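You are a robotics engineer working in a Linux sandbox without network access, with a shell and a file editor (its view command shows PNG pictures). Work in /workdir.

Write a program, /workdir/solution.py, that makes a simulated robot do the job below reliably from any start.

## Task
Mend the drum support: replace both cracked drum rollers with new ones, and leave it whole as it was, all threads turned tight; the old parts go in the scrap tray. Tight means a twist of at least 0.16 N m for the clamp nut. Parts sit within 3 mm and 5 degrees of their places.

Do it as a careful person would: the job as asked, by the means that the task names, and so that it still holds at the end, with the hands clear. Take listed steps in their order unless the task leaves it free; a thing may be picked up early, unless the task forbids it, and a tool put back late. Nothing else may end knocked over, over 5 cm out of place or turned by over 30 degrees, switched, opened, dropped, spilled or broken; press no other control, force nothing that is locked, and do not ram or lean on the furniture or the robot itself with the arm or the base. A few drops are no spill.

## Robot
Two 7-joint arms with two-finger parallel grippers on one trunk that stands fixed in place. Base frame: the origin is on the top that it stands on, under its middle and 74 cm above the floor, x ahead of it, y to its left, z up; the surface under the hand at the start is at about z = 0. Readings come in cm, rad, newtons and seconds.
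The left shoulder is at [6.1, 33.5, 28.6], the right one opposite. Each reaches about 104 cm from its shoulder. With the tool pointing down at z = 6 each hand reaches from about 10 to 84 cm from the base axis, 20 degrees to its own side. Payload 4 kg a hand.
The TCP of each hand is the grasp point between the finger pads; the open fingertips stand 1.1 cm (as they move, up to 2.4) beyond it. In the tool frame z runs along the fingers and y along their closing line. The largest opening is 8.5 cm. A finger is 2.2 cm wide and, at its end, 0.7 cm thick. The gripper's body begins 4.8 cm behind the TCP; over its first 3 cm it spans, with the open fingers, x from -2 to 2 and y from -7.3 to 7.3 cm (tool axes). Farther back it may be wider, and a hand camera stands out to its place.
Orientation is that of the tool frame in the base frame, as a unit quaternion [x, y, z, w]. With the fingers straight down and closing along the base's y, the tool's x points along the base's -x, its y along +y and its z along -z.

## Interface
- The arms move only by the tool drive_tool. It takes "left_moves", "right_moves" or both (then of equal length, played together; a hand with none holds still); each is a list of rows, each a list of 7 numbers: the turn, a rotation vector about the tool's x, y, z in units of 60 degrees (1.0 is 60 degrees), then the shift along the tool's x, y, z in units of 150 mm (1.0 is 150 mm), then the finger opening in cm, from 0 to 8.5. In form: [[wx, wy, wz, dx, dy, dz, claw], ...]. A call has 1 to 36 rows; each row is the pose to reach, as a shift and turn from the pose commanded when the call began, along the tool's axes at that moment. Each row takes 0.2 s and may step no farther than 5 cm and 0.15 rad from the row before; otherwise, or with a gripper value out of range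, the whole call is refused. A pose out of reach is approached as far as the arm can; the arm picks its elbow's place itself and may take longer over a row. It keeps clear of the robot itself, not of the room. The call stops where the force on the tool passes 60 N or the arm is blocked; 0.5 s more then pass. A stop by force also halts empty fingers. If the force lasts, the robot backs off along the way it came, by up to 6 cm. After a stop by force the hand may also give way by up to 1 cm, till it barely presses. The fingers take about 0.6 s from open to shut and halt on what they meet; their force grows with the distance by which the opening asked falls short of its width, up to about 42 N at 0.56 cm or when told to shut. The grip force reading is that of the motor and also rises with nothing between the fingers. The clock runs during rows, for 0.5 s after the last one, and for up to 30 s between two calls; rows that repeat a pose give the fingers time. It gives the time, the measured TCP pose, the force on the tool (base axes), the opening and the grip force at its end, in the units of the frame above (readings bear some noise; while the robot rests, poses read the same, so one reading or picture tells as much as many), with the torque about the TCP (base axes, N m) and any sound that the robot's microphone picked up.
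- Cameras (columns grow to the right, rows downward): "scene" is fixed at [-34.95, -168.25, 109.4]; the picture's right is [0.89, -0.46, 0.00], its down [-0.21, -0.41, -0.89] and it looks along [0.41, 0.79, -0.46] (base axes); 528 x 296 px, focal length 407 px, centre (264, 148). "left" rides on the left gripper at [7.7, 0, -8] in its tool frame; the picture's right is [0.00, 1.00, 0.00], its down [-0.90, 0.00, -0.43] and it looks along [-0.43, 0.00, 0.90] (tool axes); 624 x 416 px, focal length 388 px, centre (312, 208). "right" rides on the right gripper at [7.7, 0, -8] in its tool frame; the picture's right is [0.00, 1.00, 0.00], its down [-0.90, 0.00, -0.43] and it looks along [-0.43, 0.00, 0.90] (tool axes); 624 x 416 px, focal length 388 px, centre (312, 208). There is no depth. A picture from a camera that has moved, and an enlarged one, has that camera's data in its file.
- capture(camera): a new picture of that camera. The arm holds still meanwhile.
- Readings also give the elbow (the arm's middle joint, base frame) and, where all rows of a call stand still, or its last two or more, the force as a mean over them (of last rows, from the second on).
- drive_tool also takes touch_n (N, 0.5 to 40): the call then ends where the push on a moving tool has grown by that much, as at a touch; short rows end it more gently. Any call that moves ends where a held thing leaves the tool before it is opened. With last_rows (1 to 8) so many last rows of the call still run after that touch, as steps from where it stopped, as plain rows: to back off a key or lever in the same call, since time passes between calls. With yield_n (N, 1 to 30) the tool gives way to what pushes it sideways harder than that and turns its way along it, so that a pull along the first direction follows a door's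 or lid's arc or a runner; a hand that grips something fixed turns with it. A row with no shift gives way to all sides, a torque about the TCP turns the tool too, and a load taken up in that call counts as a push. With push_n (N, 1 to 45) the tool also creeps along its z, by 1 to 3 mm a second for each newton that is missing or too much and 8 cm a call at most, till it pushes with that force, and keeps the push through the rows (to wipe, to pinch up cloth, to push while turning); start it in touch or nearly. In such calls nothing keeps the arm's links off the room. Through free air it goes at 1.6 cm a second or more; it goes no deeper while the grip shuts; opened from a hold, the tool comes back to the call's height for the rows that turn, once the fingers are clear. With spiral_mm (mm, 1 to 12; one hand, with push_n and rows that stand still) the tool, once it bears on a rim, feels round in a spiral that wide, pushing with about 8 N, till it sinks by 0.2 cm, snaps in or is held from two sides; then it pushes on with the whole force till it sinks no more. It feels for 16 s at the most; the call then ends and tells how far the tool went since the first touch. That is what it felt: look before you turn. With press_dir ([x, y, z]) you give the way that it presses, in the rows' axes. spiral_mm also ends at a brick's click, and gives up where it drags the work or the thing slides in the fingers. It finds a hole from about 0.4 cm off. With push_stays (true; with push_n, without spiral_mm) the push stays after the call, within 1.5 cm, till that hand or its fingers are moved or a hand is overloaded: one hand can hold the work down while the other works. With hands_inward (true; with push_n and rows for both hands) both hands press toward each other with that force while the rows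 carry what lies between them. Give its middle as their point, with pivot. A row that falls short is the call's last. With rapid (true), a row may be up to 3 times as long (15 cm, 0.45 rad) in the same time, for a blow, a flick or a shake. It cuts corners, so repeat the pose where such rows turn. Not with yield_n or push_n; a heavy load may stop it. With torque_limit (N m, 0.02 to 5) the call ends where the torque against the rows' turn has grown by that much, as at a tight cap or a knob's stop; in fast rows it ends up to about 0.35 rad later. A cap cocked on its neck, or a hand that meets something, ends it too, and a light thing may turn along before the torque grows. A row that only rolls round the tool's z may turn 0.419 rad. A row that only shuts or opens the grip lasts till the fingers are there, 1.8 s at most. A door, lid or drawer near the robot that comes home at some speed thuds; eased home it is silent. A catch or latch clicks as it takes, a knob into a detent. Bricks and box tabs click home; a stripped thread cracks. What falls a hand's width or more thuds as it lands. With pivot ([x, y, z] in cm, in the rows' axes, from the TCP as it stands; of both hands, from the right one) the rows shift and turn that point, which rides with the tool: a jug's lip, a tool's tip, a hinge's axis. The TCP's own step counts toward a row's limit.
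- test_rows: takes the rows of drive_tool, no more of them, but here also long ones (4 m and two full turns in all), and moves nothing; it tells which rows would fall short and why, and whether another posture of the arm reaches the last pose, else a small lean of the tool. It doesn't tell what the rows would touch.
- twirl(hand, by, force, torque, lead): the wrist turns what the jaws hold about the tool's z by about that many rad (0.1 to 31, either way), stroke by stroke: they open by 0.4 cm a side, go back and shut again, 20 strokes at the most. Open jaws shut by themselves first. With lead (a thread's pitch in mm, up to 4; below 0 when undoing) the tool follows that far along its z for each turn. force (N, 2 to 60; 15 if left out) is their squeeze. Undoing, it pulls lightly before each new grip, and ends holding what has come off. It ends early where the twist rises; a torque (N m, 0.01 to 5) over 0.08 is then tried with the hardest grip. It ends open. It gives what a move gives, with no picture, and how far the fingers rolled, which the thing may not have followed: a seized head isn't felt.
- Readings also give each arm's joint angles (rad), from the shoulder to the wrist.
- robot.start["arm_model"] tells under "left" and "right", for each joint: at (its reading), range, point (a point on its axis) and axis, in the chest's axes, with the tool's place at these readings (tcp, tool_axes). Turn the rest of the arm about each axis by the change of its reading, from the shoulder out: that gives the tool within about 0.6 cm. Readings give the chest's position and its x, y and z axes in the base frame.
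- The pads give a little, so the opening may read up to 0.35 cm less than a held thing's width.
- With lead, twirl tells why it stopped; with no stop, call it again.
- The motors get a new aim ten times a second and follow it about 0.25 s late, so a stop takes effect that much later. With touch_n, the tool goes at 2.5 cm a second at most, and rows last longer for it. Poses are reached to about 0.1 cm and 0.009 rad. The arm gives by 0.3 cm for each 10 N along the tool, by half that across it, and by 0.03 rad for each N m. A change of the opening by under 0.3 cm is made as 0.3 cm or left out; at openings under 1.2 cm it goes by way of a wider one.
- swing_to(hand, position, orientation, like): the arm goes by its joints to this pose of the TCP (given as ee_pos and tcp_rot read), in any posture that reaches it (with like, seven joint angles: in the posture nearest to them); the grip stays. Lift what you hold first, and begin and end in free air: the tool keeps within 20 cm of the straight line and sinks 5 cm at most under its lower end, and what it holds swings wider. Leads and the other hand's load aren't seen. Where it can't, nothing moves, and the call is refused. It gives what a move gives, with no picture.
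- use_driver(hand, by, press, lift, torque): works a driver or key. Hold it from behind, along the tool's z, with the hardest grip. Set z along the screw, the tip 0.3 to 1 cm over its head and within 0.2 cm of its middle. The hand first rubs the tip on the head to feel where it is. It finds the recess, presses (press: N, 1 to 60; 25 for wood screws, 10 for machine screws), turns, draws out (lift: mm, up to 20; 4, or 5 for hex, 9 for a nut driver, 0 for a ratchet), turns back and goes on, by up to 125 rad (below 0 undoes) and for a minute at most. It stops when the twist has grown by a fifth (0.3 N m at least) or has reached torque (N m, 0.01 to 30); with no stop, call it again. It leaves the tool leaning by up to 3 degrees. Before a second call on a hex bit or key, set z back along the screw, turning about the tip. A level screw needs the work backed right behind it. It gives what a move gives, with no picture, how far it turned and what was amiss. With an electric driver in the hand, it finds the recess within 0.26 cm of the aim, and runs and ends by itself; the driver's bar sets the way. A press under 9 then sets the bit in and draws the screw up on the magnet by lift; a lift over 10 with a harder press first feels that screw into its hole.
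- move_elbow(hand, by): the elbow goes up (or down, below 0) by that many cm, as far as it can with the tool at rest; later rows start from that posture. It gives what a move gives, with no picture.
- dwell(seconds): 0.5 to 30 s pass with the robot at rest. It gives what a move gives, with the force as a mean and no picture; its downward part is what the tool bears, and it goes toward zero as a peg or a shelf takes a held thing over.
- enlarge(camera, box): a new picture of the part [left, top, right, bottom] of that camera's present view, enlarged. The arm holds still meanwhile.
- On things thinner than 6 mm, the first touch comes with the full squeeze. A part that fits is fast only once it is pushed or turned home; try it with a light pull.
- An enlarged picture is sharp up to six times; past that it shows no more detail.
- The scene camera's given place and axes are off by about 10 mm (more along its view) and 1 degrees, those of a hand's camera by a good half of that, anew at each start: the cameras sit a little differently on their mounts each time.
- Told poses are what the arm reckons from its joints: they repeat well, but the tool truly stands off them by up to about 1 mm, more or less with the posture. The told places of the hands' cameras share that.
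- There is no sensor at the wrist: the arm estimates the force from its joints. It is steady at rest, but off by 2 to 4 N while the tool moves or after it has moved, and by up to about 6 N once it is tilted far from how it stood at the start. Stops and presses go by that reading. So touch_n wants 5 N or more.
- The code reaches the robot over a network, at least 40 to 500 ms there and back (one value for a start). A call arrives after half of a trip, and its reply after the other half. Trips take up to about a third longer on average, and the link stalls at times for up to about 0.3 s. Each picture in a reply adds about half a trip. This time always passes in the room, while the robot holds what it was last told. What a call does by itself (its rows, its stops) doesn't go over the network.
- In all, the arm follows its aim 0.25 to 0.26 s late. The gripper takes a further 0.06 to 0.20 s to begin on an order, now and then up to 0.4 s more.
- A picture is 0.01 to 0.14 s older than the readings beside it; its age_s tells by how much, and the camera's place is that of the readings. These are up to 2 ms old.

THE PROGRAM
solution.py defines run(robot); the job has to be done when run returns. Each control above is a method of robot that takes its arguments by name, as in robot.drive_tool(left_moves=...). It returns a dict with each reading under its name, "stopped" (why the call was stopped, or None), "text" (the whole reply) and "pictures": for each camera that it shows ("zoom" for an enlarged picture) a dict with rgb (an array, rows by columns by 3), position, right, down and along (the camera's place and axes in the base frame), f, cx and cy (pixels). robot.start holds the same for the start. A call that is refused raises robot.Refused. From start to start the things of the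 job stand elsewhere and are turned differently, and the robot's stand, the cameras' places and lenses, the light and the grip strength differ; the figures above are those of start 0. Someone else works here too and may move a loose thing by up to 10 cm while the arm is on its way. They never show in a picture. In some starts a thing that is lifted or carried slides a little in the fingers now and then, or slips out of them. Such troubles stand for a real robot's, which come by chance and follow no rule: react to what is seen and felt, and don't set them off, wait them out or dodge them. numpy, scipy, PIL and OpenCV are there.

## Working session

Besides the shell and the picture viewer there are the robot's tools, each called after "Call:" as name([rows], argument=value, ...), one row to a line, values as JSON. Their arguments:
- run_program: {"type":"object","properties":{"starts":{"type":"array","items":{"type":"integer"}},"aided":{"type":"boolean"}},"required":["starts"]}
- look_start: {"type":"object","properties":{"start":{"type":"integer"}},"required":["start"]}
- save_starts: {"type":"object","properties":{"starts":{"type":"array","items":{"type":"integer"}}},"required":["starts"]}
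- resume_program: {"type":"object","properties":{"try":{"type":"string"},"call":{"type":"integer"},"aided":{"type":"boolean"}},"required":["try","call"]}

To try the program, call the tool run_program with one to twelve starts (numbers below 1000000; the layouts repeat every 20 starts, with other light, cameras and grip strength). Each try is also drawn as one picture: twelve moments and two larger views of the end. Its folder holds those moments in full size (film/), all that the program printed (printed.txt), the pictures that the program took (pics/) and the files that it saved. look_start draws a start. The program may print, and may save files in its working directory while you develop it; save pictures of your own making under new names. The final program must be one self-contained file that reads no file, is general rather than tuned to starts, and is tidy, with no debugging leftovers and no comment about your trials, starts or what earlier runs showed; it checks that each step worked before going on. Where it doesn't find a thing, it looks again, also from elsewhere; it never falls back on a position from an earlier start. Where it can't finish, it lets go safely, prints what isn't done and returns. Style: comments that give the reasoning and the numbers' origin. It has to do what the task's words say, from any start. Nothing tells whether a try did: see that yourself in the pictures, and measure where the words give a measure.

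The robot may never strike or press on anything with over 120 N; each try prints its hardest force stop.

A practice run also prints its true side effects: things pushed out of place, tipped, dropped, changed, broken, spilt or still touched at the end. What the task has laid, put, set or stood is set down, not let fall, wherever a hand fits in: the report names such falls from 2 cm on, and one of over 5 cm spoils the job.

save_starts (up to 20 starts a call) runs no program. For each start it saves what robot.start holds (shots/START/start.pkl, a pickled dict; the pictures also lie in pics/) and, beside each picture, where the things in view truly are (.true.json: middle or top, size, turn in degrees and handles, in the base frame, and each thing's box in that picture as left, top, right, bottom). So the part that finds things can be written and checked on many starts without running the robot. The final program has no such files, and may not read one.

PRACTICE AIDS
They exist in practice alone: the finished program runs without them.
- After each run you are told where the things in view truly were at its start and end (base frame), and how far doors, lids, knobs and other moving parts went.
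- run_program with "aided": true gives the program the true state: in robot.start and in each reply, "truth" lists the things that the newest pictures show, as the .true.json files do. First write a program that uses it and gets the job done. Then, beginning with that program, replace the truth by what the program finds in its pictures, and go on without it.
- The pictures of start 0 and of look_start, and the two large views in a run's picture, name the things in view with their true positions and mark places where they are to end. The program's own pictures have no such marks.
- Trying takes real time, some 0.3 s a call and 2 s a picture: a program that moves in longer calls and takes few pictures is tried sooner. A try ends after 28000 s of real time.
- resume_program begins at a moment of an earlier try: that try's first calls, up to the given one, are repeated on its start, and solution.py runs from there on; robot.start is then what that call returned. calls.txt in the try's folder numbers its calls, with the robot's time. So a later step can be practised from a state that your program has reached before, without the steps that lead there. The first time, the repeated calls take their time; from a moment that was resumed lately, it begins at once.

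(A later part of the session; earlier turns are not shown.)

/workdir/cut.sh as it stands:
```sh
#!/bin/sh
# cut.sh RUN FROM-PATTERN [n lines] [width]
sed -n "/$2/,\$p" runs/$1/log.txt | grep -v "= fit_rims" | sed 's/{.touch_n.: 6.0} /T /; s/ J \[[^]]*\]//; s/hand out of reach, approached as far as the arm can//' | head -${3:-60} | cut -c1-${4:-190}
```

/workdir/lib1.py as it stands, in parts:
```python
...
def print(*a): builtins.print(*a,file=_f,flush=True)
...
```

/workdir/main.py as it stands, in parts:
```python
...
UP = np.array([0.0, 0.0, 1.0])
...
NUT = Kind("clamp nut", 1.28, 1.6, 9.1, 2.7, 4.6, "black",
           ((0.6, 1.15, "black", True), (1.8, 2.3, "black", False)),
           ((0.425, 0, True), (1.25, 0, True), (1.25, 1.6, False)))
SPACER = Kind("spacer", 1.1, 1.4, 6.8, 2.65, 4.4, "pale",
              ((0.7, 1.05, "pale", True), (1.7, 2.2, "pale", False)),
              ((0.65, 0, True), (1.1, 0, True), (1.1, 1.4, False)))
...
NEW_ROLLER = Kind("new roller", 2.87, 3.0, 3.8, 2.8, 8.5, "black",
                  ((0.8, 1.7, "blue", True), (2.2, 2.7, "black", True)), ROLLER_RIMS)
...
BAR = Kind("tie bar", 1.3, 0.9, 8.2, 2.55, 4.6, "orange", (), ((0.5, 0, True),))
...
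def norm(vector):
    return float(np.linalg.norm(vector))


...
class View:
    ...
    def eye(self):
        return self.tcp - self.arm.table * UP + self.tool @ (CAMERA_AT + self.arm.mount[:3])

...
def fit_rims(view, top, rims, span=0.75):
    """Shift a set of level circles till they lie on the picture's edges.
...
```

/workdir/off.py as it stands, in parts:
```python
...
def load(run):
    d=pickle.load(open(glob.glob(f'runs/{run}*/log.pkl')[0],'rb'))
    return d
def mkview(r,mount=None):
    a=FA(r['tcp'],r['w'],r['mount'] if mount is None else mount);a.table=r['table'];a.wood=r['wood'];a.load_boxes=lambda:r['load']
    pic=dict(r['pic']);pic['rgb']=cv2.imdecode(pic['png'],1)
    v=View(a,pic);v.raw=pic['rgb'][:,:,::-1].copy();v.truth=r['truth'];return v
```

```bash
cd /workdir && tail -40 runs/024_start39/log.txt | cut -c1-230; cat runs/024_start39/printed.txt; echo ------; tail -30 runs/024_start27/log.txt | cut -c1-260; cat runs/024_start27/printed.txt
```

```text
   #266 V61 roller[60.0, -10.0, 13.0]t0
   = fit_rims V61 [59.99, -10.0, 15.13] 1.00 -> ([59.47, -10.17, 15.13],0.82)
  = hole_in_hand  left -> [-0.55, -0.17, 0.2]
  #267 drive l  t 1481.9 p [60.64, -9.76, 14.98] F [-0.7, 0.0, -3.3] w 5.63 J [0.6, 1.2, -0.4, 0.5, 0.3, 1.6, 2.3] 
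  #268 drive l {'touch_n': 6.0} t 1483.5 p [60.61, -9.76, 14.57] F [-0.6, 1.5, -1.3] w 5.63 J [0.6, 1.2, -0.4, 0.5, 0.3, 1.6, 2.3] ['TOUCH']
  #269 drive l {'touch_n': 6.0} t 1485.0 p [60.6, -9.76, 14.57] F [-0.8, 1.6, -1.8] w 5.63 J [0.6, 1.1, -0.4, 0.5, 0.3, 1.6, 2.3] ['TOUCH']
  #270 drive l {'push_n': 10} t 1486.5 p [60.6, -9.73, 14.57] F [-3.5, 3.8, 9.5] w 5.63 J [0.6, 1.1, -0.4, 0.5, 0.3, 1.5, 2.3] 
  #271 drive l {'touch_n': 6.0} t 1488.0 p [60.58, -9.72, 14.57] F [-0.7, 2.8, -0.6] w 5.63 J [0.6, 1.1, -0.4, 0.5, 0.3, 1.5, 2.3] ['TOUCH']
  #272 drive l {'touch_n': 6.0} t 1489.5 p [60.55, -9.7, 14.58] F [-0.4, 2.6, -1.0] w 5.63 J [0.6, 1.1, -0.4, 0.5, 0.3, 1.5, 2.3] ['TOUCH']
  #273 drive l {'push_n': 10, 'spiral_mm': 4} t 1499.2 p [60.06, -9.98, 7.25] F [0.2, 0.3, -1.4] w 5.63 J [0.6, 1.2, -0.4, 0.7, 0.3, 1.3, 2.2] ['the left tool went since the first touch: [-0.53, -0.25, -7.32]', 'stopped in row 3 (
  #274 drive l {'touch_n': 6.0} t 1500.7 p [60.06, -9.97, 7.25] F [0.3, 0.6, -1.1] w 5.63 J [0.6, 1.2, -0.4, 0.7, 0.3, 1.3, 2.2] ['TOUCH']
  #275 drive l {'touch_n': 6.0} t 1502.3 p [60.06, -9.99, 7.25] F [1.0, 0.0, -1.5] w 5.63 J [0.6, 1.2, -0.4, 0.7, 0.3, 1.3, 2.2] ['TOUCH']
  #276 drive l {'push_n': 10, 'spiral_mm': 4} t 1506.9 p [59.99, -9.9, 7.26] F [0.6, -1.7, -1.3] w 5.63 J [0.6, 1.2, -0.4, 0.7, 0.3, 1.3, 2.3] ['the left tool went since the first touch: [-0.09, 0.11, 0.0]', 'stopped in row 3 (lef
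  #277 drive l {'touch_n': 6.0} t 1508.4 p [60.0, -9.9, 7.26] F [0.4, -0.8, -1.1] w 5.63 J [0.6, 1.2, -0.4, 0.7, 0.3, 1.3, 2.3] ['TOUCH']
  #278 drive l {'touch_n': 6.0} t 1509.9 p [60.02, -9.91, 7.26] F [0.6, 0.0, -1.1] w 5.63 J [0.6, 1.2, -0.4, 0.7, 0.3, 1.3, 2.3] ['TOUCH']
  #279 drive l {'push_n': 10, 'spiral_mm': 4} t 1527.4 p [60.01, -9.89, 7.26] F [2.5, -0.3, 6.5] w 5.63 J [0.6, 1.2, -0.4, 0.7, 0.4, 1.3, 2.3] ['the left tool went since the first touch: [-0.02, 0.08, 0.0]']
  #280 drive l  t 1529.8 p [59.86, -9.76, 14.33] F [1.4, -0.5, -2.7] w 5.63 J [0.6, 1.1, -0.4, 0.5, 0.3, 1.5, 2.3] 
 > set_aside  left new roller0@[57.24, 21.57, 0.0] fit
   #281 drive l  t 1531.0 p [59.82, -9.77, 15.02] F [2.8, -1.0, -3.4] w 5.63 J [0.6, 1.1, -0.4, 0.5, 0.3, 1.5, 2.3] 
   #282 drive l  t 1533.3 p [32.54, -13.89, 15.02] F [2.4, 1.0, -0.7] w 5.63 J [0.8, 0.7, -0.5, 1.4, 0.4, 1.1, 2.1] 
   #283 drive l {'touch_n': 6.0} t 1541.0 p [32.57, -13.88, 4.16] F [-0.9, 0.1, -0.3] w 5.63 J [0.8, 0.9, -0.4, 1.5, 0.4, 0.9, 2.0] ['TOUCH']
   #284 drive l {'touch_n': 6.0} t 1542.4 p [32.57, -13.88, 4.16] F [-0.3, -0.5, -1.2] w 5.63 J [0.8, 0.9, -0.4, 1.5, 0.4, 0.9, 2.0] ['TOUCH']
   #285 drive l  t 1545.5 p [32.55, -14.02, 15.01] F [0.8, -0.6, -2.2] w 5.63 J [0.8, 0.7, -0.5, 1.4, 0.4, 1.1, 2.1] 
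  = set_down  left [32.59, -13.96, 0.0] -15.83 -> False
   #286 drive l  t 1548.1 p [31.59, 5.35, 15.04] F [1.3, 0.0, -1.5] w 5.63 J [0.4, 0.4, -0.5, 2.0, 0.3, 0.8, 2.1] 
   #287 drive l {'touch_n': 6.0} t 1555.9 p [31.67, 5.35, 4.17] F [0.9, -0.1, -0.3] w 5.63 J [0.6, 0.6, -0.4, 2.1, 0.5, 0.5, 1.9] ['TOUCH']
   #288 drive l {'touch_n': 6.0} t 1557.3 p [31.66, 5.39, 4.17] F [1.4, -0.2, -1.3] w 5.63 J [0.6, 0.6, -0.4, 2.1, 0.5, 0.5, 1.9] ['TOUCH']
   #289 drive l  t 1560.5 p [31.63, 5.38, 15.05] F [0.9, 0.2, -3.7] w 5.63 J [0.4, 0.4, -0.5, 2.0, 0.3, 0.8, 2.1] 
  = set_down  left [31.57, 5.54, 0.0] -2.68 -> False
   #290 drive l  t 1562.2 p [35.0, 20.58, 15.02] F [1.3, 0.4, -1.0] w 5.63 J [0.0, 0.3, -0.4, 2.1, 0.2, 0.8, 2.2] 
   #291 drive l {'touch_n': 6.0} t 1569.8 p [34.97, 20.51, 4.15] F [0.5, 0.8, 1.5] w 5.63 J [0.2, 0.6, -0.2, 2.3, 0.4, 0.4, 2.0] ['TOUCH']
   #292 drive l {'touch_n': 6.0} t 1571.1 p [34.96, 20.52, 4.15] F [0.7, 1.3, 1.7] w 5.63 J [0.2, 0.6, -0.2, 2.3, 0.4, 0.4, 2.0] ['TOUCH']
   #293 drive l  t 1574.9 p [34.91, 20.63, 15.0] F [0.7, 0.0, -1.6] w 5.63 J [0.0, 0.3, -0.4, 2.1, 0.2, 0.7, 2.2] 
  = set_down  left [35.05, 20.54, 0.0] 20.88 -> False
 < set_aside RAISED Trouble('there is no free spot for the new roller')
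< bring RAISED Trouble('there is no free spot for the new roller')
> withdraw 
 > set_aside  left new roller0@[57.24, 21.57, 0.0] aside
 < set_aside RAISED Trouble('there is no free spot for the new roller')
< withdraw RAISED Trouble('there is no free spot for the new roller')
inject clamp nut 0 from z 13.1 at 3
the clamp nut slipped out of the fingers; looking for it
inject new roller 0 from z 2.8 at 5
the new roller slipped out of the fingers; looking for it
Stopped: there is no free spot for the new roller.  Not done: fit the right new roller; fit the left new roller; refit the right spacer; refit the left spacer; refit the tie bar; refit and tighten the right clamp nut; refit and tighten the left clamp nut; look the work over.
The hands could not be taken clear: there is no free spot for the new roller.
------
   #122 drive l  t 438.0 p [28.84, 49.7, 37.98] F [0.7, 0.0, 1.4] w 3.75 J [-0.4, -0.1, 0.2, 1.7, 0.0, 1.5, 2.4] 
  #123 drive r  t 442.5 p [28.39, 21.01, 14.79] F [-1.1, -0.1, 0.8] w 4.65 J [0.9, 0.9, -0.6, 1.2, 0.5, 1.2, 2.0] 
  #124 drive r  t 443.3 p [28.32, 21.16, 15.07] F [-0.6, 0.3, -0.2] w 4.65 J [0.9, 0.9, -0.6, 1.2, 0.5, 1.2, 2.0] 
  #125 drive r {'touch_n': 6.0} t 445.9 p [28.34, 21.18, 11.76] F [-0.4, 0.2, 0.7] w 4.65 J [0.9, 0.9, -0.6, 1.2, 0.5, 1.2, 2.0] 
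  #126 twirl r {'by': -20, 'lead': -1.25, 'force': 40} t 509.6 p [28.35, 21.24, 12.11] F [-0.8, 0.6, 0.9] w 3.61 J [0.8, 1.0, -0.9, 1.2, 0.7, 1.3, 2.8] ['fingers rolled: -10.315', 'strokes: 5']
  #127 twirl r {'by': -20, 'lead': -1.25, 'force': 40} t 581.8 p [28.32, 21.19, 12.4] F [-0.7, 1.1, 0.6] w 3.61 J [0.8, 1.0, -0.9, 1.2, 0.7, 1.3, 2.8] ['fingers rolled: -12.566', 'strokes: 5']
  #128 twirl r {'by': -20, 'lead': -1.25, 'force': 40} t 653.0 p [28.34, 21.19, 12.65] F [-0.7, 0.0, 1.1] w 3.61 J [0.8, 1.0, -0.9, 1.2, 0.7, 1.3, 2.8] ['fingers rolled: -12.566', 'strokes: 5']
  #129 twirl r {'by': -20, 'lead': -1.25, 'force': 40} t 672.4 p [28.4, 21.19, 13.21] F [-0.8, 0.2, -0.4] w 2.41 J [0.8, 1.0, -0.9, 1.2, 0.7, 1.3, 2.8] ['fingers rolled: -3.142', 'strokes: 2', 'stopped: it has come off its thread and is still held']
  #130 drive r  t 673.5 p [28.35, 21.19, 15.02] F [0.5, 1.6, 0.0] w 2.41 J [0.8, 1.0, -0.9, 1.2, 0.7, 1.3, 2.8] 
 > set_aside  right clamp nut1@[28.4, 21.2, 9.1] aside
   #131 drive r  t 675.3 p [6.95, 21.62, 15.14] F [-0.3, 0.5, 0.3] w 2.41 J [1.1, 0.9, -0.8, 1.3, 0.6, 1.2, 2.1] ['right hand out of reach, approached as far as the arm can: row 6 (row 6: the arm would meet the other arm; short by 1.6 cm and 0.017 rad)']
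   #132 drive r  t 676.1 p [7.0, 21.61, 15.03] F [0.2, 0.0, 0.5] w 2.41 J [1.1, 0.9, -0.8, 1.3, 0.6, 1.2, 2.1] ['right hand out of reach, approached as far as the arm can: row 1 (row 1: the arm would meet the other arm; short by 1.5 cm and 0.017 rad)']
   #133 drive r  t 676.8 p [7.01, 21.61, 15.04] F [0.2, -0.1, 0.5] w 2.41 J [1.1, 0.9, -0.8, 1.3, 0.6, 1.2, 2.1] ['right hand out of reach, approached as far as the arm can: row 1 (row 1: the arm would meet the other arm; short by 1.6 cm and 0.017 rad)']
   #134 drive r  t 677.6 p [7.01, 21.61, 15.04] F [0.3, -0.1, 0.5] w 2.41 J [1.1, 0.9, -0.8, 1.3, 0.6, 1.2, 2.1] ['right hand out of reach, approached as far as the arm can: row 1 (row 1: the arm would meet the other arm; short by 1.6 cm and 0.017 rad)']
   #135 drive r  t 678.4 p [7.01, 21.61, 15.04] F [0.3, -0.1, 0.5] w 2.41 J [1.1, 0.9, -0.8, 1.3, 0.6, 1.2, 2.1] ['right hand out of reach, approached as far as the arm can: row 1 (row 1: the arm would meet the other arm; short by 1.6 cm and 0.017 rad)']
   #136 drive r  t 679.1 p [7.01, 21.61, 15.04] F [0.2, -0.1, 0.5] w 2.41 J [1.1, 0.9, -0.8, 1.3, 0.6, 1.2, 2.1] ['right hand out of reach, approached as far as the arm can: row 1 (row 1: the arm would meet the other arm; short by 1.6 cm and 0.017 rad)']
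  < set_down RAISED Stuck('the right hand did not get to [ 5.4 21.6 15. ]')
 < set_aside RAISED Stuck('the right hand did not get to [ 5.4 21.6 15. ]')
< bring RAISED Stuck('the right hand did not get to [ 5.4 21.6 15. ]')
> withdraw 
 > set_aside  right clamp nut1@[28.4, 21.2, 9.1] aside
   #137 drive r  t 679.9 p [7.01, 21.61, 15.04] F [0.2, -0.1, 0.5] w 2.41 J [1.1, 0.9, -0.8, 1.3, 0.6, 1.2, 2.1] ['right hand out of reach, approached as far as the arm can: row 1 (row 1: the arm would meet the other arm; short by 1.6 cm and 0.017 rad)']
   #138 drive r  t 680.7 p [7.01, 21.61, 15.04] F [0.2, -0.1, 0.4] w 2.41 J [1.1, 0.9, -0.8, 1.3, 0.6, 1.2, 2.1] ['right hand out of reach, approached as far as the arm can: row 1 (row 1: the arm would meet the other arm; short by 1.6 cm and 0.017 rad)']
   #139 drive r  t 681.5 p [7.01, 21.61, 15.04] F [0.2, -0.1, 0.5] w 2.41 J [1.1, 0.9, -0.8, 1.3, 0.6, 1.2, 2.1] ['right hand out of reach, approached as far as the arm can: row 1 (row 1: the arm would meet the other arm; short by 1.6 cm and 0.017 rad)']
   #140 drive r  t 682.2 p [7.01, 21.61, 15.04] F [0.2, -0.1, 0.5] w 2.41 J [1.1, 0.9, -0.8, 1.3, 0.6, 1.2, 2.1] ['right hand out of reach, approached as far as the arm can: row 1 (row 1: the arm would meet the other arm; short by 1.6 cm and 0.017 rad)']
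   #141 drive r  t 683.0 p [7.0, 21.61, 15.04] F [0.2, -0.1, 0.5] w 2.41 J [1.1, 0.9, -0.8, 1.3, 0.6, 1.2, 2.1] ['right hand out of reach, approached as far as the arm can: row 1 (row 1: the arm would meet the other arm; short by 1.6 cm and 0.017 rad)']
   #142 drive r  t 683.8 p [7.01, 21.61, 15.04] F [0.2, -0.1, 0.5] w 2.41 J [1.1, 0.9, -0.8, 1.3, 0.6, 1.2, 2.1] ['right hand out of reach, approached as far as the arm can: row 1 (row 1: the arm would meet the other arm; short by 1.6 cm and 0.017 rad)']
  < set_down RAISED Stuck('the right hand did not get to [ 5.4 21.6 15. ]')
 < set_aside RAISED Stuck('the right hand did not get to [ 5.4 21.6 15. ]')
< withdraw RAISED Stuck('the right hand did not get to [ 5.4 21.6 15. ]')
Stopped: the right hand did not get to [ 5.4 21.6 15. ].  Not done: take off the left clamp nut; take off the tie bar; take off the right spacer; take off the left spacer; scrap the right cracked roller; scrap the left cracked roller; fit the right new roller; fit the left new roller; refit the right spacer; refit the left spacer; refit the tie bar; refit and tighten the right clamp nut; refit and tighten the left clamp nut; look the work over.
The hands could not be taken clear: the right hand did not get to [ 5.4 21.6 15. ].
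```

```bash
cd /workdir && cat x3.py; cat t10.py; cat t8.py; cat sv.py; cat off.py | head -60
```

```text
def run(robot):
    job, done = _restore(robot, '012_start29', 153)
    arm = job.arms[0]; arm.opening = 0.0
    job.leave_washer(arm, at_height(arm.studs[0], 3.8))
    arm.rise(); arm.look()
from off import *
import re,sys
# in-hand state from truth at every view with a load
for f in sorted(glob.glob(f'runs/{sys.argv[1]}*/log.pkl')):
    o=[]
    for i,r in enumerate(pickle.load(open(f,'rb'))['views']):
        if not len(r['load']) or not r['truth']: continue
        v=mkview(r);lo,hi=r['load'][0];c=(lo+hi)/2
        P=[(v.tool.T@(np.array(t['centre'])-v.tcp+v.arm.table*UP)-c,t) for t in r['truth'] if 'centre' in t]
        d,t=min(P,key=lambda p:norm(p[0]))
        if abs(d[0])>.25 or abs(d[2])>.15 or t.get('tilt',0)>1: o.append(f"V{i} {t['name'][-7:]} x{d[0]:.2f} z{d[2]:.2f} t{t.get('tilt')}")
    print(f.split('/')[1],' | '.join(o))
from off import *
import sys
ims=[]
for run,i in eval(sys.argv[1]):
    v=mkview(load(run)['views'][i]);ims+=[v.raw,lab(v)]
tile(ims,int(sys.argv[2]),int(sys.argv[3]))
import sys
from off import *
d=load(sys.argv[1]);ims=[]
for i in eval(sys.argv[2]):
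    v=mkview(d['views'][i]);im=v.raw.copy();cv2.putText(im,str(i),(4,24),0,0.8,(0,255,255),2);ims.append(im)
    if len(sys.argv)>5: ims.append(lab(v))
tile(ims,int(sys.argv[3]),int(sys.argv[4]))
import pickle,numpy as np,cv2,json
exec(open('src/a_head.py').read()+open('src/b_see.py').read())
class FA:
    def __init__(s,p,w,mount=None):
        s.told_position=np.array(p,float);s.width=w;s.mount=np.zeros(6) if mount is None else mount;s.table=0.;s.wood=np.array([0.22,0.42,4.95])
    def load_boxes(s): return []
def startview(s,h):
    st=pickle.load(open(f'shots/{s}/start.pkl','rb'))
    return View(FA(st[h+'_ee_pos'],8.5),st['pictures'][h])
COL=dict(wood=(60,90,120),pale=(255,255,255),black=(0,160,0),blue=(255,100,0),amber=(0,255,255),orange=(0,140,255),red=(0,0,255))
def lab(v):
    im=np.zeros(v.rgb.shape,np.uint8)
    for k,c in COL.items(): im[v.masks[k]]=c
    return im
def tile(ims,cols,W,out='v/a.png'):
    ims=[cv2.resize(i,(W,int(i.shape[0]*W/i.shape[1])),interpolation=cv2.INTER_AREA if W<i.shape[1] else cv2.INTER_CUBIC) for i in ims]
    H=max(i.shape[0] for i in ims);ims=[np.pad(i,((0,H-i.shape[0]),(0,0),(0,0))) for i in ims]
    ims+=[ims[0]*0]*(-len(ims)%cols)
    cv2.imwrite(out,np.vstack([np.hstack(ims[i:i+cols]) for i in range(0,len(ims),cols)]))
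import glob
def load(run):
    d=pickle.load(open(glob.glob(f'runs/{run}*/log.pkl')[0],'rb'))
    return d
def mkview(r,mount=None):
    a=FA(r['tcp'],r['w'],r['mount'] if mount is None else mount);a.table=r['table'];a.wood=r['wood'];a.load_boxes=lambda:r['load']
    pic=dict(r['pic']);pic['rgb']=cv2.imdecode(pic['png'],1)
    v=View(a,pic);v.raw=pic['rgb'][:,:,::-1].copy();v.truth=r['truth'];return v
```

```bash
cd /workdir && ./cut.sh 024_start39 "bring  new roller0" 75 200; python t10.py 024; python t10.py 012
```

```text
> bring  new roller0@[57.33, 21.61, 0.0] fit
 > pick  new roller0@[57.33, 21.61, 0.0] fit
  = plan_pick  new roller0@[57.33, 21.61, 0.0] fit -> (left,[57.33, 21.61, 2.8],61.93,0)
  > park  right
   #216 drive r  t 1362.3 p [28.67, -49.35, 38.09] F [0.9, 2.9, 0.8] w 8.51 
   #217 drive r  t 1363.4 p [29.15, -49.65, 38.09] F [-0.9, 2.6, 2.0] w 8.51 
  #218 drive l  t 1366.6 p [57.5, 21.59, 14.97] F [1.1, -0.2, -0.5] w 3.44 
  #219 V50 roller[57.3, 21.5, 1.5]t0
  = sight  V50 new roller0@[57.48, 21.54, 0.0] 13 -> True
  #220 drive l  t 1369.6 p [57.51, 21.6, 15.05] F [1.0, 0.4, -1.6] w 8.51 
   #221 drive l T t 1376.2 p [57.48, 21.62, 4.88] F [-0.6, -1.0, -0.8] w 8.51 
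   #222 V51 roller[57.3, 21.5, 1.5]t0
  = lies_ready  left new roller0@[57.48, 21.54, 0.0] [57.48, 21.54, 2.8] -> True
  #223 drive l T t 1379.2 p [57.48, 21.57, 2.83] F [2.9, 0.5, -1.2] w 8.51 
  #224 drive l  t 1381.0 p [57.48, 21.58, 2.83] F [2.6, 0.5, -1.3] w 5.63 
  INJECT new roller 5
  #225 drive l  t 1383.5 p [57.47, 21.58, 10.04] F [2.7, 1.0, -1.8] w 6.55 
  #226 drive l  t 1385.2 p [57.49, 21.61, 9.99] F [2.5, 1.0, -1.6] w 0.0 
 < pick RAISED Slipped('the new roller slipped out of the fingers')
 #227 drive l  t 1387.2 p [57.49, 21.61, 9.99] F [2.5, 1.0, -1.5] w 8.51 
 > search  new roller0@[57.47, 21.58, 0.0]
   #228 drive l  t 1389.2 p [57.5, 21.67, 15.03] F [0.4, -0.2, -2.5] w 8.51 
   #229 drive l  t 1391.6 p [47.69, 19.58, 34.08] F [2.3, 0.2, -2.4] w 8.51 
   #230 V52
   #231 drive l  t 1394.5 p [53.58, 12.4, 33.98] F [0.2, -0.2, -2.4] w 8.51 
   #232 V53
   #233 drive l  t 1397.5 p [62.81, 13.16, 33.9] F [1.4, -0.8, -2.1] w 8.51 
   #234 V54
   #235 drive l  t 1400.5 p [64.41, 21.72, 33.97] F [2.0, -0.8, -1.4] w 8.51 
   #236 V55
   #237 drive l  t 1403.6 p [63.66, 29.52, 33.98] F [0.0, 0.3, -0.2] w 8.51 
   #238 V56
   #239 drive l  t 1406.8 p [54.66, 31.24, 34.01] F [2.0, 0.7, -1.1] w 8.51 
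   #240 V57
   = fit_outline (V52,V53,V54,V55,V56,V57) new roller [45.66, 19.96, 1.25] -> (0.29,[45.51, 19.96, 0.95],90,100)
   = fit_outline (V52,V53,V54,V55,V56,V57) new roller [57.34, 21.66, 1.75] -> (0.85,[57.34, 21.66, 1.6],0,0)
   = fit_outline (V52,V53,V54,V55,V56,V57) new roller [52.85, 20.61, 12.25] -> (0.19,[53.0, 21.06, 11.5],0,0)
  = make_out  new roller0@[57.47, 21.58, 0.0] [57.47, 21.58, 0.0] -> ([57.34, 21.66, 1.6],0,0)
 FOUND new roller0@[57.34, 21.66, 0.0] fitted False tilt 0 head 0 TRUE [57.2, 21.5, 1.5]t0y-14.0
 > pick  new roller0@[57.34, 21.66, 0.0] fit
  = plan_pick  new roller0@[57.34, 21.66, 0.0] fit -> (left,[57.34, 21.66, 2.8],61.99,0)
  #241 drive l  t 1416.0 p [56.46, 24.89, 21.32] F [2.5, -1.5, -0.8] w 8.51 
  #242 drive l  t 1418.9 p [57.38, 21.63, 14.95] F [1.0, 1.0, -0.7] w 8.51 
  #243 V58 roller[57.2, 21.5, 1.5]t0
  = sight  V58 new roller0@[57.24, 21.57, 0.0] 13 -> True
  #244 drive l  t 1420.6 p [57.27, 21.62, 14.97] F [1.5, 0.1, -0.6] w 8.51 
   #245 drive l T t 1427.2 p [57.24, 21.64, 4.84] F [1.1, -0.5, -1.3] w 8.51 
   #246 V59 roller[57.2, 21.5, 1.5]t0
  = lies_ready  left new roller0@[57.24, 21.57, 0.0] [57.24, 21.57, 2.8] -> True
  #247 drive l T t 1430.1 p [57.21, 21.61, 2.77] F [2.3, 0.6, 0.2] w 8.51 
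  #248 drive l  t 1432.0 p [57.22, 21.61, 2.81] F [1.6, 0.4, -0.4] w 5.69 
  #249 drive l  t 1435.5 p [57.24, 21.6, 15.01] F [1.1, 0.4, -3.5] w 5.63 
 > fit  left new roller0@[57.24, 21.57, 0.0]
  #250 drive l  t 1438.0 p [60.02, -9.9, 14.97] F [0.7, 0.8, -1.8] w 5.63 
   #251 V60 roller[60.0, -10.0, 13.0]t1
  = hole_in_hand  left -> [-0.53, -0.15, 0.2]
  #252 drive l  t 1439.7 p [60.5, -9.74, 15.03] F [-0.1, 0.7, -1.5] w 5.63 
  #253 drive l T t 1441.4 p [60.47, -9.72, 14.61] F [1.2, -0.1, -0.6] w 5.63 ['TOUCH']
  #254 drive l T t 1442.9 p [60.47, -9.73, 14.61] F [1.4, -0.1, -0.8] w 5.63 ['TOUCH']
  #255 drive l {'push_n': 10} t 1444.3 p [60.5, -9.77, 14.61] F [-1.4, 1.6, 9.1] w 5.63 
  #256 drive l T t 1445.8 p [60.48, -9.77, 14.61] F [0.1, -0.4, -0.3] w 5.63 ['TOUCH']
  #257 drive l T t 1447.2 p [60.47, -9.75, 14.61] F [0.3, -0.2, -0.1] w 5.63 ['TOUCH']
  #258 drive l {'push_n': 10, 'spiral_mm': 4} t 1455.3 p [60.06, -10.0, 11.27] F [1.6, 1.1, -2.7] w 5.63 ['the left tool went since the first touch: [-0.45, -0.25, -3.3]', 'stopped in row 3 (left hand
  #259 drive l T t 1459.1 p [60.02, -10.0, 7.26] F [1.8, 0.6, 0.1] w 5.63 ['TOUCH']
  #260 drive l T t 1460.6 p [60.05, -10.01, 7.26] F [1.9, 0.6, 0.1] w 5.63 ['TOUCH']
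  #261 drive l {'push_n': 10, 'spiral_mm': 4} t 1467.2 p [59.98, -9.91, 7.26] F [1.7, -1.3, -0.5] w 5.63 ['the left tool went since the first touch: [-0.1, 0.11, 0.0]', 'stopped in row 3 (left hand): 
  #262 drive l T t 1468.7 p [59.98, -9.91, 7.26] F [1.2, -0.9, -0.5] w 5.63 ['TOUCH']
  #263 drive l T t 1470.2 p [60.0, -9.9, 7.26] F [0.0, -0.4, -1.2] w 5.63 ['TOUCH']
  #264 drive l {'push_n': 10, 'spiral_mm': 4} t 1477.7 p [60.09, -9.99, 7.25] F [1.0, 0.1, -0.4] w 5.63 ['the left tool went since the first touch: [0.05, -0.07, 0.0]', 'stopped in row 3 (left hand): 
  #265 drive l  t 1480.2 p [60.02, -10.0, 14.94] F [2.1, 0.8, -2.7] w 5.63 
   #266 V61 roller[60.0, -10.0, 13.0]t0
  = hole_in_hand  left -> [-0.55, -0.17, 0.2]
  #267 drive l  t 1481.9 p [60.64, -9.76, 14.98] F [-0.7, 0.0, -3.3] w 5.63 
  #268 drive l T t 1483.5 p [60.61, -9.76, 14.57] F [-0.6, 1.5, -1.3] w 5.63 ['TOUCH']
  #269 drive l T t 1485.0 p [60.6, -9.76, 14.57] F [-0.8, 1.6, -1.8] w 5.63 ['TOUCH']
024_start23 V96 amp nut x-0.02 z-0.35 t0
024_start24 V41  roller x-0.00 z-0.07 t2 | V42  roller x0.05 z-0.04 t2 | V43  roller x0.09 z-0.03 t2 | V44  roller x0.00 z-0.05 t2 | V84  spacer x0.02 z0.01 t180
024_start27 
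024_start30 
024_start32 
024_start39 V60  roller x-0.01 z0.66 t1 | V61  roller x-0.01 z0.63 t0
024_start40 
024_start42 
024_start45 V85  spacer x-0.05 z0.02 t180 | V88 tie bar x-0.09 z0.14 t3
024_start48 V92 amp nut x-0.02 z-0.30 t0
024_start53 
024_start57 V51  roller x-0.08 z1.01 t0 | V52  roller x-0.18 z0.95 t0 | V53  roller x0.02 z1.03 t0 | V54  roller x-0.03 z0.91 t0
012_start21 
012_start23 
012_start24 
012_start25 
012_start26 V50  spacer x0.27 z0.01 t0
012_start29 
012_start31 
012_start34 
012_start35 
012_start36 
012_start37 
012_start38 
```

```bash
cd /workdir && cat > t15.py <<'EOF'
from off import *
import re,sys,time
K={'nut':NUT,'spacer':SPACER,'roller':NEW_ROLLER,'bar':BAR}
for f in sorted(glob.glob(f'runs/{sys.argv[1]}*/log.pkl')):
    o=[]
    for i,r in enumerate(pickle.load(open(f,'rb'))['views']):
        if not len(r['load']) or not r['truth'] or r['pic']['f']<500: continue
        v=mkview(r);lo,hi=r['load'][0];c=(lo+hi)/2
        P=[(v.tool.T@(np.array(t['centre'])-v.tcp+v.arm.table*UP)-c,t) for t in r['truth'] if 'centre' in t]
        d,t=min(P,key=lambda p:norm(p[0]))
        kind=K[t['name'].split()[-1]]
        top=v.tcp-v.arm.table*UP+v.tool@c+kind.height/2*UP+(v.tool[:,0]*10 if kind is BAR else 0)
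        t0=time.time()
        seen,cl=fit_rims(v,top,kind.rims,1.3)
        ray=(seen-v.eye())/(v.eye()-seen)[2]
        s2,c2=max((fit_rims(v,seen+k*ray,kind.rims,0.15) for k in np.arange(-0.5,1.8,0.05)),key=lambda f:f[1])
        print(f.split('/')[1],i,kind.name,'true',np.round(d,2),'2d',np.round(v.tool.T@(seen-top),2),round(cl,2),'3d',np.round(v.tool.T@(s2-top),2),round(c2,2),round(time.time()-t0,1))
EOF
python t15.py 024_start39; python t15.py 024_start45; python t15.py 024_start23;  python t15.py 012_start26
```

```text
024_start39 60 new roller true [-0.01 -0.1   0.66] 2d [ 0.51 -0.1   0.  ] 0.82 3d [-0.09 -0.01  0.75] 1.45 0.7
024_start39 61 new roller true [-0.01  0.    0.63] 2d [ 0.55 -0.13  0.  ] 0.81 3d [-0.05 -0.01  0.7 ] 1.45 0.6
024_start45 52 new roller true [-0.04  0.04 -0.04] 2d [-0.01 -0.   -0.  ] 1.4 3d [-0.07  0.01  0.05] 1.41 0.7
024_start45 55 new roller true [-0.05  0.01 -0.01] 2d [-0.02 -0.02  0.  ] 1.44 3d [-0.06 -0.01  0.05] 1.47 0.7
024_start45 66 spacer true [-0.09 -0.04 -0.04] 2d [-0.01  0.   -0.  ] 1.49 3d [-0.02  0.02 -0.  ] 1.49 0.4
024_start45 85 spacer true [-0.05 -0.03  0.02] 2d [-0.01 -0.01  0.  ] 1.56 3d [-0.01 -0.01  0.  ] 1.56 0.4
024_start45 88 tie bar true [-0.09 -0.02  0.14] 2d [-0.06  0.03 -0.  ] 1.75 3d [-0.06  0.02 -0.05] 1.75 0.2
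024_start45 91 clamp nut true [-0.02  0.03 -0.04] 2d [ 0.    0.01 -0.  ] 1.34 3d [ 0.23  0.01 -0.25] 1.4 0.4
024_start45 95 clamp nut true [-0.07  0.02  0.01] 2d [ 0.01 -0.01 -0.  ] 1.2 3d [ 0.32 -0.03 -0.35] 1.31 0.4
024_start23 77 new roller true [ 0.01  0.03 -0.03] 2d [ 0.12 -0.02  0.  ] 1.32 3d [ 0.07 -0.02  0.05] 1.33 0.7
024_start23 80 new roller true [-0.01 -0.02 -0.03] 2d [ 0.04 -0.02 -0.  ] 1.42 3d [-0.01 -0.02  0.05] 1.44 0.6
024_start23 83 spacer true [-0.03 -0.06  0.04] 2d [ 0.12  0.   -0.  ] 1.38 3d [0.08 0.   0.05] 1.39 0.4
024_start23 86 spacer true [-0.   -0.03 -0.01] 2d [ 0.1  -0.01  0.  ] 1.38 3d [ 0.1  -0.01  0.  ] 1.38 0.4
024_start23 89 tie bar true [-0.04  0.07 -0.05] 2d [ 0.03 -0.07 -0.  ] 1.78 3d [ 0.01 -0.05  1.25] 2.08 0.2
024_start23 92 clamp nut true [ 0.06  0.   -0.02] 2d [0.08 0.01 0.  ] 1.17 3d [ 0.27  0.02 -0.2 ] 1.28 0.4
024_start23 96 clamp nut true [-0.02  0.03 -0.35] 2d [-0.27  0.   -0.  ] 0.94 3d [ 0.18 -0.01 -0.5 ] 1.12 0.4
012_start26 44 new roller true [ 0.09 -0.02  0.03] 2d [0.09 0.02 0.  ] 1.53 3d [0.03 0.03 0.05] 1.54 0.7
012_start26 47 new roller true [-0.05  0.02 -0.01] 2d [ 0.02 -0.02 -0.  ] 1.4 3d [-0.07 -0.02  0.1 ] 1.43 0.6
012_start26 50 spacer true [0.27 0.03 0.01] 2d [ 0.21  0.02 -0.  ] 1.34 3d [ 0.21  0.01 -0.  ] 1.34 0.4
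012_start26 53 spacer true [-0.03 -0.04  0.1 ] 2d [ 0.05 -0.02  0.  ] 1.62 3d [ 0.02 -0.01  0.05] 1.63 0.4
012_start26 56 tie bar true [-0.04  0.02  0.03] 2d [-0.1   0.02 -0.  ] 1.45 3d [-0.13  0.02  1.65] 1.79 0.2
012_start26 59 clamp nut true [ 0.08  0.02 -0.07] 2d [ 0.08  0.01 -0.  ] 1.24 3d [ 0.29 -0.   -0.25] 1.35 0.4
012_start26 63 clamp nut true [-0.02  0.    0.03] 2d [-0.02 -0.01 -0.  ] 1.2 3d [ 0.16 -0.02 -0.2 ] 1.28 0.4
```

```bash
cd /workdir && cat runs/024_start42/printed.txt; ./cut.sh 024_start42 "INJECT clamp nut" 70 260 | grep -v "V[0-9]*$" | grep -v "drive . *t .* w 8.5" | head -50
```

```text
inject clamp nut 1 from z 13.5 at 3.5
the clamp nut slipped out of the fingers; looking for it
Stopped: a clamp nut does not come off.  Not done: take off the left clamp nut; take off the tie bar; take off the right spacer; take off the left spacer; scrap the right cracked roller; scrap the left cracked roller; fit the right new roller; fit the left new roller; refit the right spacer; refit the left spacer; refit the tie bar; refit and tighten the right clamp nut; refit and tighten the left clamp nut; look the work over.
  INJECT clamp nut 3.5
  #114 drive l  t 628.7 p [55.08, 4.95, 18.89] F [-0.1, -0.9, -0.8] w 3.32 
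  #115 drive l  t 630.1 p [55.06, 4.98, 18.94] F [0.8, 0.1, -0.5] w 0.0 
 < unscrew RAISED Slipped('the clamp nut slipped out of the fingers')
 #116 drive l  t 631.9 p [55.06, 4.98, 18.93] F [0.9, 0.2, -0.7] w 8.48 
 > search  clamp nut1@[55.06, 4.97, 0.0]
   #117 drive l  t 636.5 p [50.58, 5.41, 25.82] F [0.9, 0.7, -0.5] w 8.48 
   #118 drive l  t 641.1 p [46.04, 5.81, 32.76] F [2.1, -1.2, 0.4] w 8.48 
   #119 drive l  t 642.7 p [45.14, 5.89, 34.11] F [-0.6, 1.0, -0.1] w 8.48 
   #121 drive l  t 644.9 p [48.65, -2.72, 34.01] F [0.6, 1.5, -0.1] w 8.48 
   #123 drive l  t 647.3 p [55.06, -2.79, 34.02] F [-0.5, -0.4, 1.6] w 8.48 
   #125 drive l  t 649.8 p [58.76, 4.7, 34.08] F [0.7, 0.7, 0.4] w 8.48 
   #127 drive l  t 652.4 p [60.42, 11.88, 34.1] F [1.1, 0.2, -0.4] w 8.48 
   #129 drive l  t 654.8 p [55.09, 14.97, 34.17] F [0.1, 0.6, 1.4] w 8.48 
   = fit_outline (V38,V39,V40,V41,V42,V43) clamp nut [55.03, 4.99, 11.0] -> (0.54,[55.03, 4.99, 10.85],0,0)
   = fit_outline (V38,V39,V40,V41,V42,V43) clamp nut [59.31, 17.02, 0.25] -> (0.19,[59.46, 17.47, 0.7],0,0)
   = fit_outline (V38,V39,V40,V41,V42,V43) clamp nut [61.51, 19.74, 2.0] -> (0.25,[61.06, 19.59, 1.25],0,0)
   = fit_outline (V38,V39,V40,V41,V42,V43) clamp nut [58.42, 20.65, 3.0] -> (0.26,[58.27, 20.2, 2.25],0,0)
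   = fit_outline (V38,V39,V41,V42,V43) clamp nut [55.79, -14.24, 1.25] -> (0.16,[55.64, -14.69, 0.8],0,0)
   = fit_outline (V38,V39,V40,V41,V42,V43) clamp nut [56.66, 6.17, 0.25] -> (0.21,[56.21, 6.62, 0.7],0,0)
  = make_out  clamp nut1@[55.06, 4.97, 0.0] [55.06, 4.97, 0.0] -> ([55.03, 4.99, 10.85],0,0)
 FOUND clamp nut1@[55.03, 4.99, 10.05] fitted True tilt 0 head 0 TRUE [55.0, 5.0, 10.7]t0y42.0
 > unscrew  clamp nut1@[55.03, 4.99, 10.05]
  = plan_pick  clamp nut1@[55.03, 4.99, 10.05] aside -> (left,[55.02, 4.99, 12.75],14.77,0)
  #131 drive l  t 665.3 p [55.08, 9.13, 22.96] F [1.0, -0.3, 2.2] w 4.6 
  #132 drive l  t 668.7 p [55.03, 5.04, 15.04] F [0.5, 1.1, 1.1] w 4.6 
  #133 drive l T t 670.7 p [55.04, 5.03, 12.81] F [-1.0, -1.0, 1.0] w 4.6 
  #134 twirl l {'by': -20, 'lead': -1.25, 'force': 40} t 720.5 p [55.01, 5.01, 13.02] F [-0.3, 0.4, 1.1] w 3.72 ['fingers rolled: -5.428', 'strokes: 6', 'stopped: it turns too hard, or the strokes slip, at about 0.83 N m']
  #135 twirl l {'by': -20, 'lead': -1.25, 'force': 40} t 767.8 p [54.95, 5.08, 13.0] F [0.3, 0.5, 0.4] w 3.84 ['fingers rolled: -2.897', 'strokes: 6', 'stopped: it turns too hard, or the strokes slip, at about 0.80 N m']
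  #136 twirl l {'by': -20, 'lead': -1.25, 'force': 40} t 814.3 p [55.01, 5.02, 13.09] F [-0.5, 0.2, -0.2] w 3.88 ['fingers rolled: -2.112', 'strokes: 6', 'stopped: it turns too hard, or the strokes slip, at about 0.83 N m']
  #137 twirl l {'by': -20, 'lead': -1.25, 'force': 40} t 884.6 p [54.99, 5.04, 13.34] F [0.7, -1.0, 0.7] w 3.88 ['fingers rolled: -12.409', 'strokes: 6']
  #138 twirl l {'by': -20, 'lead': -1.25, 'force': 40} t 961.9 p [55.03, 5.03, 13.41] F [0.1, 1.1, 1.6] w 3.72 ['fingers rolled: -6.196', 'strokes: 7']
  = plan_pick  clamp nut1@[55.03, 4.99, 10.05] aside -> (left,[55.02, 4.99, 12.75],14.77,0)
  #139 drive l  t 963.0 p [55.04, 5.03, 15.03] F [0.3, -0.9, -0.5] w 4.6 
  #140 drive l  t 967.2 p [55.03, 5.02, 15.02] F [0.4, -0.2, 0.9] w 4.6 
  #141 drive l T t 969.2 p [55.08, 4.99, 12.78] F [0.7, 0.4, 0.7] w 4.6 
  #142 twirl l {'by': -20, 'lead': -1.25, 'force': 40} t 1019.5 p [55.05, 5.0, 12.91] F [0.8, 0.1, 0.2] w 3.72 ['fingers rolled: -5.428', 'strokes: 6', 'stopped: it turns too hard, or the strokes slip, at about 0.84 N m']
  #143 twirl l {'by': -20, 'lead': -1.25, 'force': 40} t 1105.6 p [55.01, 4.97, 13.06] F [1.3, 0.9, 1.8] w 3.84 ['fingers rolled: -8.203', 'strokes: 10', 'stopped: it turns too hard, or the strokes slip, at about 0.84 N m']
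  #144 twirl l {'by': -20, 'lead': -1.25, 'force': 40} t 1170.7 p [54.95, 5.04, 13.22] F [-1.1, -0.6, -0.6] w 3.84 ['fingers rolled: -10.838', 'strokes: 5']
  #145 twirl l {'by': -20, 'lead': -1.25, 'force': 40} t 1229.1 p [55.02, 5.03, 13.3] F [1.4, 0.4, 0.8] w 3.72 ['fingers rolled: -3.421', 'strokes: 6', 'stopped: it turns too hard, or the strokes slip, at about 0.81 N m']
  #146 twirl l {'by': -20, 'lead': -1.25, 'force': 40} t 1310.0 p [55.01, 5.02, 13.42] F [0.9, 0.7, 0.1] w 3.84 ['fingers rolled: -5.69', 'strokes: 10', 'stopped: it turns too hard, or the strokes slip, at about 0.83 N m']
 < unscrew RAISED Trouble('a clamp nut does not come off')
< bring RAISED Trouble('a clamp nut does not come off')
> withdraw 
 > park  left
  #147 drive l  t 1311.2 p [55.02, 4.98, 15.07] F [1.5, 0.2, 0.0] w 3.84 
  #148 drive l  t 1315.7 p [29.02, 49.59, 38.1] F [0.7, 1.1, 1.7] w 3.84 
```

```bash
cd /workdir && cat runs/024_start24/printed.txt; grep -n "bring  cracked" runs/024_start24/log.txt; ./cut.sh 024_start24 "bring  cracked roller0" 62 200
```

```text
the cracked roller slipped out of the fingers; looking for it
A thrust washer is not to be seen on its seat.
the cracked roller slipped out of the fingers; looking for it
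inject cracked roller 1 from z 6.6 at 4
the cracked roller slipped out of the fingers; looking for it
inject spacer 0 from z 2.6 at 3
the spacer slipped out of the fingers; looking for it
inject spacer 0 from z 2.8 at 3.5
the spacer slipped out of the fingers; looking for it
inject spacer 0 from z 2.8 at 4
the spacer slipped out of the fingers; looking for it
Both rollers are replaced, the nuts are tight and the old rollers are in the tray.
224:> bring  cracked roller0@[60.02, -10.02, 3.8] scrap
308:> bring  cracked roller1@[60.02, 9.98, 3.8] scrap
> bring  cracked roller0@[60.02, -10.02, 3.8] scrap
 > pick  cracked roller0@[60.02, -10.02, 3.8] scrap
  = plan_pick  cracked roller0@[60.02, -10.02, 3.8] scrap -> (right,[59.99, -10.05, 6.6],-21.48,0)
  > park  left
   #157 drive l  t 756.4 p [28.87, 49.49, 38.14] F [0.3, 1.1, 0.0] w 3.43 
  #158 drive r  t 760.6 p [59.78, -10.09, 15.07] F [-0.4, -0.5, -0.4] w 8.5 
  #159 drive r T t 766.9 p [59.84, -9.93, 6.59] F [0.0, -1.6, 0.1] w 8.5 
  #160 drive r  t 768.5 p [59.84, -9.94, 6.56] F [0.4, -1.6, 0.6] w 5.77 
  > leave_washer  right [59.99, -10.05, 3.8]
   #161 drive r  t 769.9 p [59.87, -9.98, 10.43] F [-1.3, -2.4, 0.5] w 0.82 ['stopped in row 5 (right hand): the held thing left the tool; the commanded pose is now the measured one']
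  < leave_washer RAISED Slipped('the cracked roller slipped out of the fingers')
 < pick RAISED Slipped('the cracked roller slipped out of the fingers')
 #162 drive r  t 771.1 p [59.87, -9.96, 10.42] F [-1.1, -1.8, -0.8] w 8.5 
 > pick  cracked roller0@[59.99, -10.05, 3.8] scrap
  = plan_pick  cracked roller0@[59.99, -10.05, 3.8] scrap -> (right,[59.99, -10.05, 6.6],-21.48,0)
  #163 drive r  t 772.9 p [59.86, -9.93, 15.06] F [0.2, -0.4, -0.4] w 8.5 
  #164 drive r  t 773.7 p [59.99, -10.06, 15.04] F [-0.7, -0.4, -0.8] w 8.5 
  #165 drive r T t 779.3 p [59.99, -10.0, 6.62] F [-0.6, -1.2, 1.2] w 8.5 
  #166 drive r  t 780.9 p [59.98, -10.0, 6.74] F [-0.1, -1.8, -0.2] w 5.77 
  > leave_washer  right [59.99, -10.05, 3.8]
   #167 drive r  t 782.9 p [59.97, -10.06, 13.25] F [-0.3, -1.1, -1.8] w 5.77 
   #168 V38 cracked roller[60.0, -10.0, 11.8]t0
   BRASS 0.0 [78. 70. 61.] yellower [-0.32 -0.29 -0.26]
   #169 drive r  t 783.9 p [59.94, -10.02, 10.89] F [-0.5, -0.9, -1.6] w 5.77 
   #170 drive r  t 784.7 p [59.97, -10.09, 13.28] F [-0.5, -1.9, -0.6] w 5.77 
   #171 drive r  t 785.5 p [59.92, -10.02, 10.94] F [0.0, 0.2, -0.2] w 5.77 
   #172 drive r  t 786.4 p [59.92, -10.09, 13.19] F [-0.9, 0.8, -1.8] w 5.77 
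   #173 drive r  t 787.2 p [59.95, -10.05, 10.9] F [-0.3, -1.2, 0.2] w 5.77 
   #174 drive r  t 788.0 p [59.94, -10.09, 13.23] F [1.4, -0.8, -1.5] w 5.77 
   #175 V39 cracked roller[59.9, -10.0, 11.8]t1
   BRASS 0.0 [75. 67. 58.] yellower [-0.32 -0.28 -0.26]
   #176 drive r  t 789.0 p [59.94, -10.04, 10.9] F [0.0, -1.6, -0.1] w 5.77 
   #177 drive r  t 789.8 p [59.97, -9.99, 13.23] F [-0.7, -1.6, -1.1] w 5.77 
   #178 drive r  t 790.7 p [59.94, -10.03, 10.93] F [-0.3, -1.1, 0.3] w 5.77 
   #179 drive r  t 791.5 p [59.99, -10.07, 13.16] F [0.3, -0.8, -1.2] w 5.77 
   #180 drive r  t 792.4 p [59.97, -10.0, 10.98] F [-0.5, -1.9, -0.2] w 5.77 
   #181 drive r  t 793.1 p [59.98, -10.09, 13.2] F [-0.5, -0.5, -1.3] w 5.77 
   #182 V40 cracked roller[60.0, -10.0, 11.8]t1
   BRASS 0.0 [84. 76. 65.] yellower [-0.32 -0.28 -0.25]
   #183 drive r  t 794.3 p [59.93, -10.0, 10.93] F [0.2, -1.4, -0.6] w 5.77 
   #184 drive r  t 795.1 p [59.94, -10.09, 13.19] F [-0.5, -2.0, -0.4] w 5.77 
   #185 drive r  t 795.9 p [59.99, -9.99, 10.9] F [-1.1, -1.2, 0.3] w 5.77 
   #186 drive r  t 796.7 p [59.95, -10.05, 13.24] F [0.7, -0.8, -1.4] w 5.77 
   #187 drive r  t 797.5 p [59.92, -10.03, 10.93] F [-0.9, -1.5, 0.6] w 5.77 
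   #188 drive r  t 798.3 p [59.96, -10.02, 13.27] F [1.0, 0.0, -1.2] w 5.77 
   #189 V41 cracked roller[60.0, -10.0, 11.9]t2
   BRASS 0.0 [72. 66. 56.] yellower [-0.32 -0.29 -0.26]
   #190 drive r  t 799.5 p [59.97, -10.09, 10.9] F [0.4, -1.7, -0.2] w 5.77 
   #191 drive r  t 800.3 p [59.96, -10.08, 13.26] F [-0.1, -1.3, -2.0] w 5.77 
   #192 drive r  t 801.1 p [59.99, -10.0, 10.95] F [-0.8, -0.7, -0.6] w 5.77 
   #193 drive r  t 801.9 p [59.91, -10.1, 13.17] F [0.3, -0.4, -1.7] w 5.77 
   #194 drive r  t 802.7 p [60.0, -9.99, 10.97] F [-0.8, -2.4, -1.0] w 5.77 
   #195 drive r  t 803.5 p [60.0, -10.07, 13.2] F [-0.6, 0.6, -1.8] w 5.77 
   #196 V42 cracked roller[60.0, -10.0, 11.8]t2
   BRASS 0.0 [81. 73. 63.] yellower [-0.32 -0.29 -0.26]
   #197 drive r  t 804.5 p [60.0, -10.07, 11.01] F [-0.9, -0.8, -0.6] w 5.77 
   #198 drive r  t 805.4 p [59.95, -10.04, 13.18] F [0.5, -1.3, -1.4] w 5.77 
   #199 drive r  t 806.2 p [60.02, -10.04, 10.98] F [-1.0, 0.1, 0.1] w 5.77 
   #200 drive r  t 807.0 p [59.97, -10.05, 13.25] F [0.5, -0.9, -0.4] w 5.77 
   #201 drive r  t 807.8 p [59.98, -10.03, 10.95] F [-1.0, -2.0, -0.4] w 5.77 
   #202 drive r  t 808.6 p [59.96, -10.03, 13.21] F [-0.7, -1.0, -1.2] w 5.77 
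   #203 V43 cracked roller[59.9, -10.0, 11.8]t2
```

```bash
cd /workdir && python - <<'EOF'
from off import *
d=load('024_start24')
for i in range(36,48):
    r=d['views'][i]
    print(i,r['call'],r['tcp'],[(t['name'],t.get('centre'),t.get('tilt'),t.get('size')) for t in (r['truth'] or []) if 'washer' in t['name'] or ('roller' in t['name'] and t['centre'][2]>4)])
EOF
python sv.py 024_start24 "[39,40,41,46]" 2 620
```

```text
36 85 [ 60.17 -10.    15.21] [('cracked drum roller', [60.0, 10.0, 5.3], 0, [5.8, 5.7, 3.0]), ('cracked drum roller', [60.0, -10.0, 5.3], 0, [5.8, 5.7, 3.0])]
37 88 [ 55.07 -10.12  14.92] [('cracked drum roller', [60.0, 10.0, 5.3], 0, [5.8, 5.7, 3.0]), ('cracked drum roller', [60.0, -10.0, 5.3], 0, [5.8, 5.7, 3.0])]
38 168 [ 59.97 -10.06  13.25] [('cracked drum roller', [60.0, 10.0, 5.3], 0, [5.8, 5.7, 3.0]), ('cracked drum roller', [60.0, -10.0, 11.8], 0, [5.8, 5.7, 3.0])]
39 175 [ 59.94 -10.09  13.23] [('cracked drum roller', [60.0, 10.0, 5.3], 0, [5.8, 5.7, 3.0]), ('cracked drum roller', [59.9, -10.0, 11.8], 1, [5.8, 5.7, 3.0])]
40 182 [ 59.98 -10.09  13.2 ] [('cracked drum roller', [60.0, 10.0, 5.3], 0, [5.8, 5.7, 3.0]), ('cracked drum roller', [60.0, -10.0, 11.8], 1, [5.8, 5.7, 3.0])]
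41 189 [ 59.96 -10.02  13.27] [('cracked drum roller', [60.0, 10.0, 5.3], 0, [5.8, 5.7, 3.0]), ('cracked drum roller', [60.0, -10.0, 11.9], 2, [5.8, 5.7, 3.0])]
42 196 [ 60.   -10.07  13.2 ] [('cracked drum roller', [60.0, 10.0, 5.3], 0, [5.8, 5.7, 3.0]), ('cracked drum roller', [60.0, -10.0, 11.8], 2, [5.8, 5.7, 3.0])]
43 203 [ 59.96 -10.03  13.21] [('cracked drum roller', [60.0, 10.0, 5.3], 0, [5.8, 5.7, 3.0]), ('cracked drum roller', [59.9, -10.0, 11.8], 2, [5.8, 5.7, 3.0])]
44 212 [ 59.99 -28.97  15.09] [('cracked drum roller', [60.0, 10.0, 5.3], 0, [5.8, 5.7, 3.0]), ('cracked drum roller', [60.0, -29.0, 13.7], 2, [5.8, 5.7, 3.0])]
45 219 [ 59.94 -29.07  15.  ] [('cracked drum roller', [60.0, 10.0, 5.3], 0, [5.8, 5.7, 3.0])]
46 237 [60.01  9.88 13.22] [('cracked drum roller', [60.0, 9.9, 11.8], 0, [5.8, 5.7, 3.0])]
47 244 [59.95  9.88 13.18] [('thrust washer', [60.0, 10.0, 3.7], 0, [2.6, 2.6, 0.2]), ('cracked drum roller', [60.0, 9.9, 11.8], 0, [5.8, 5.7, 3.0])]
```

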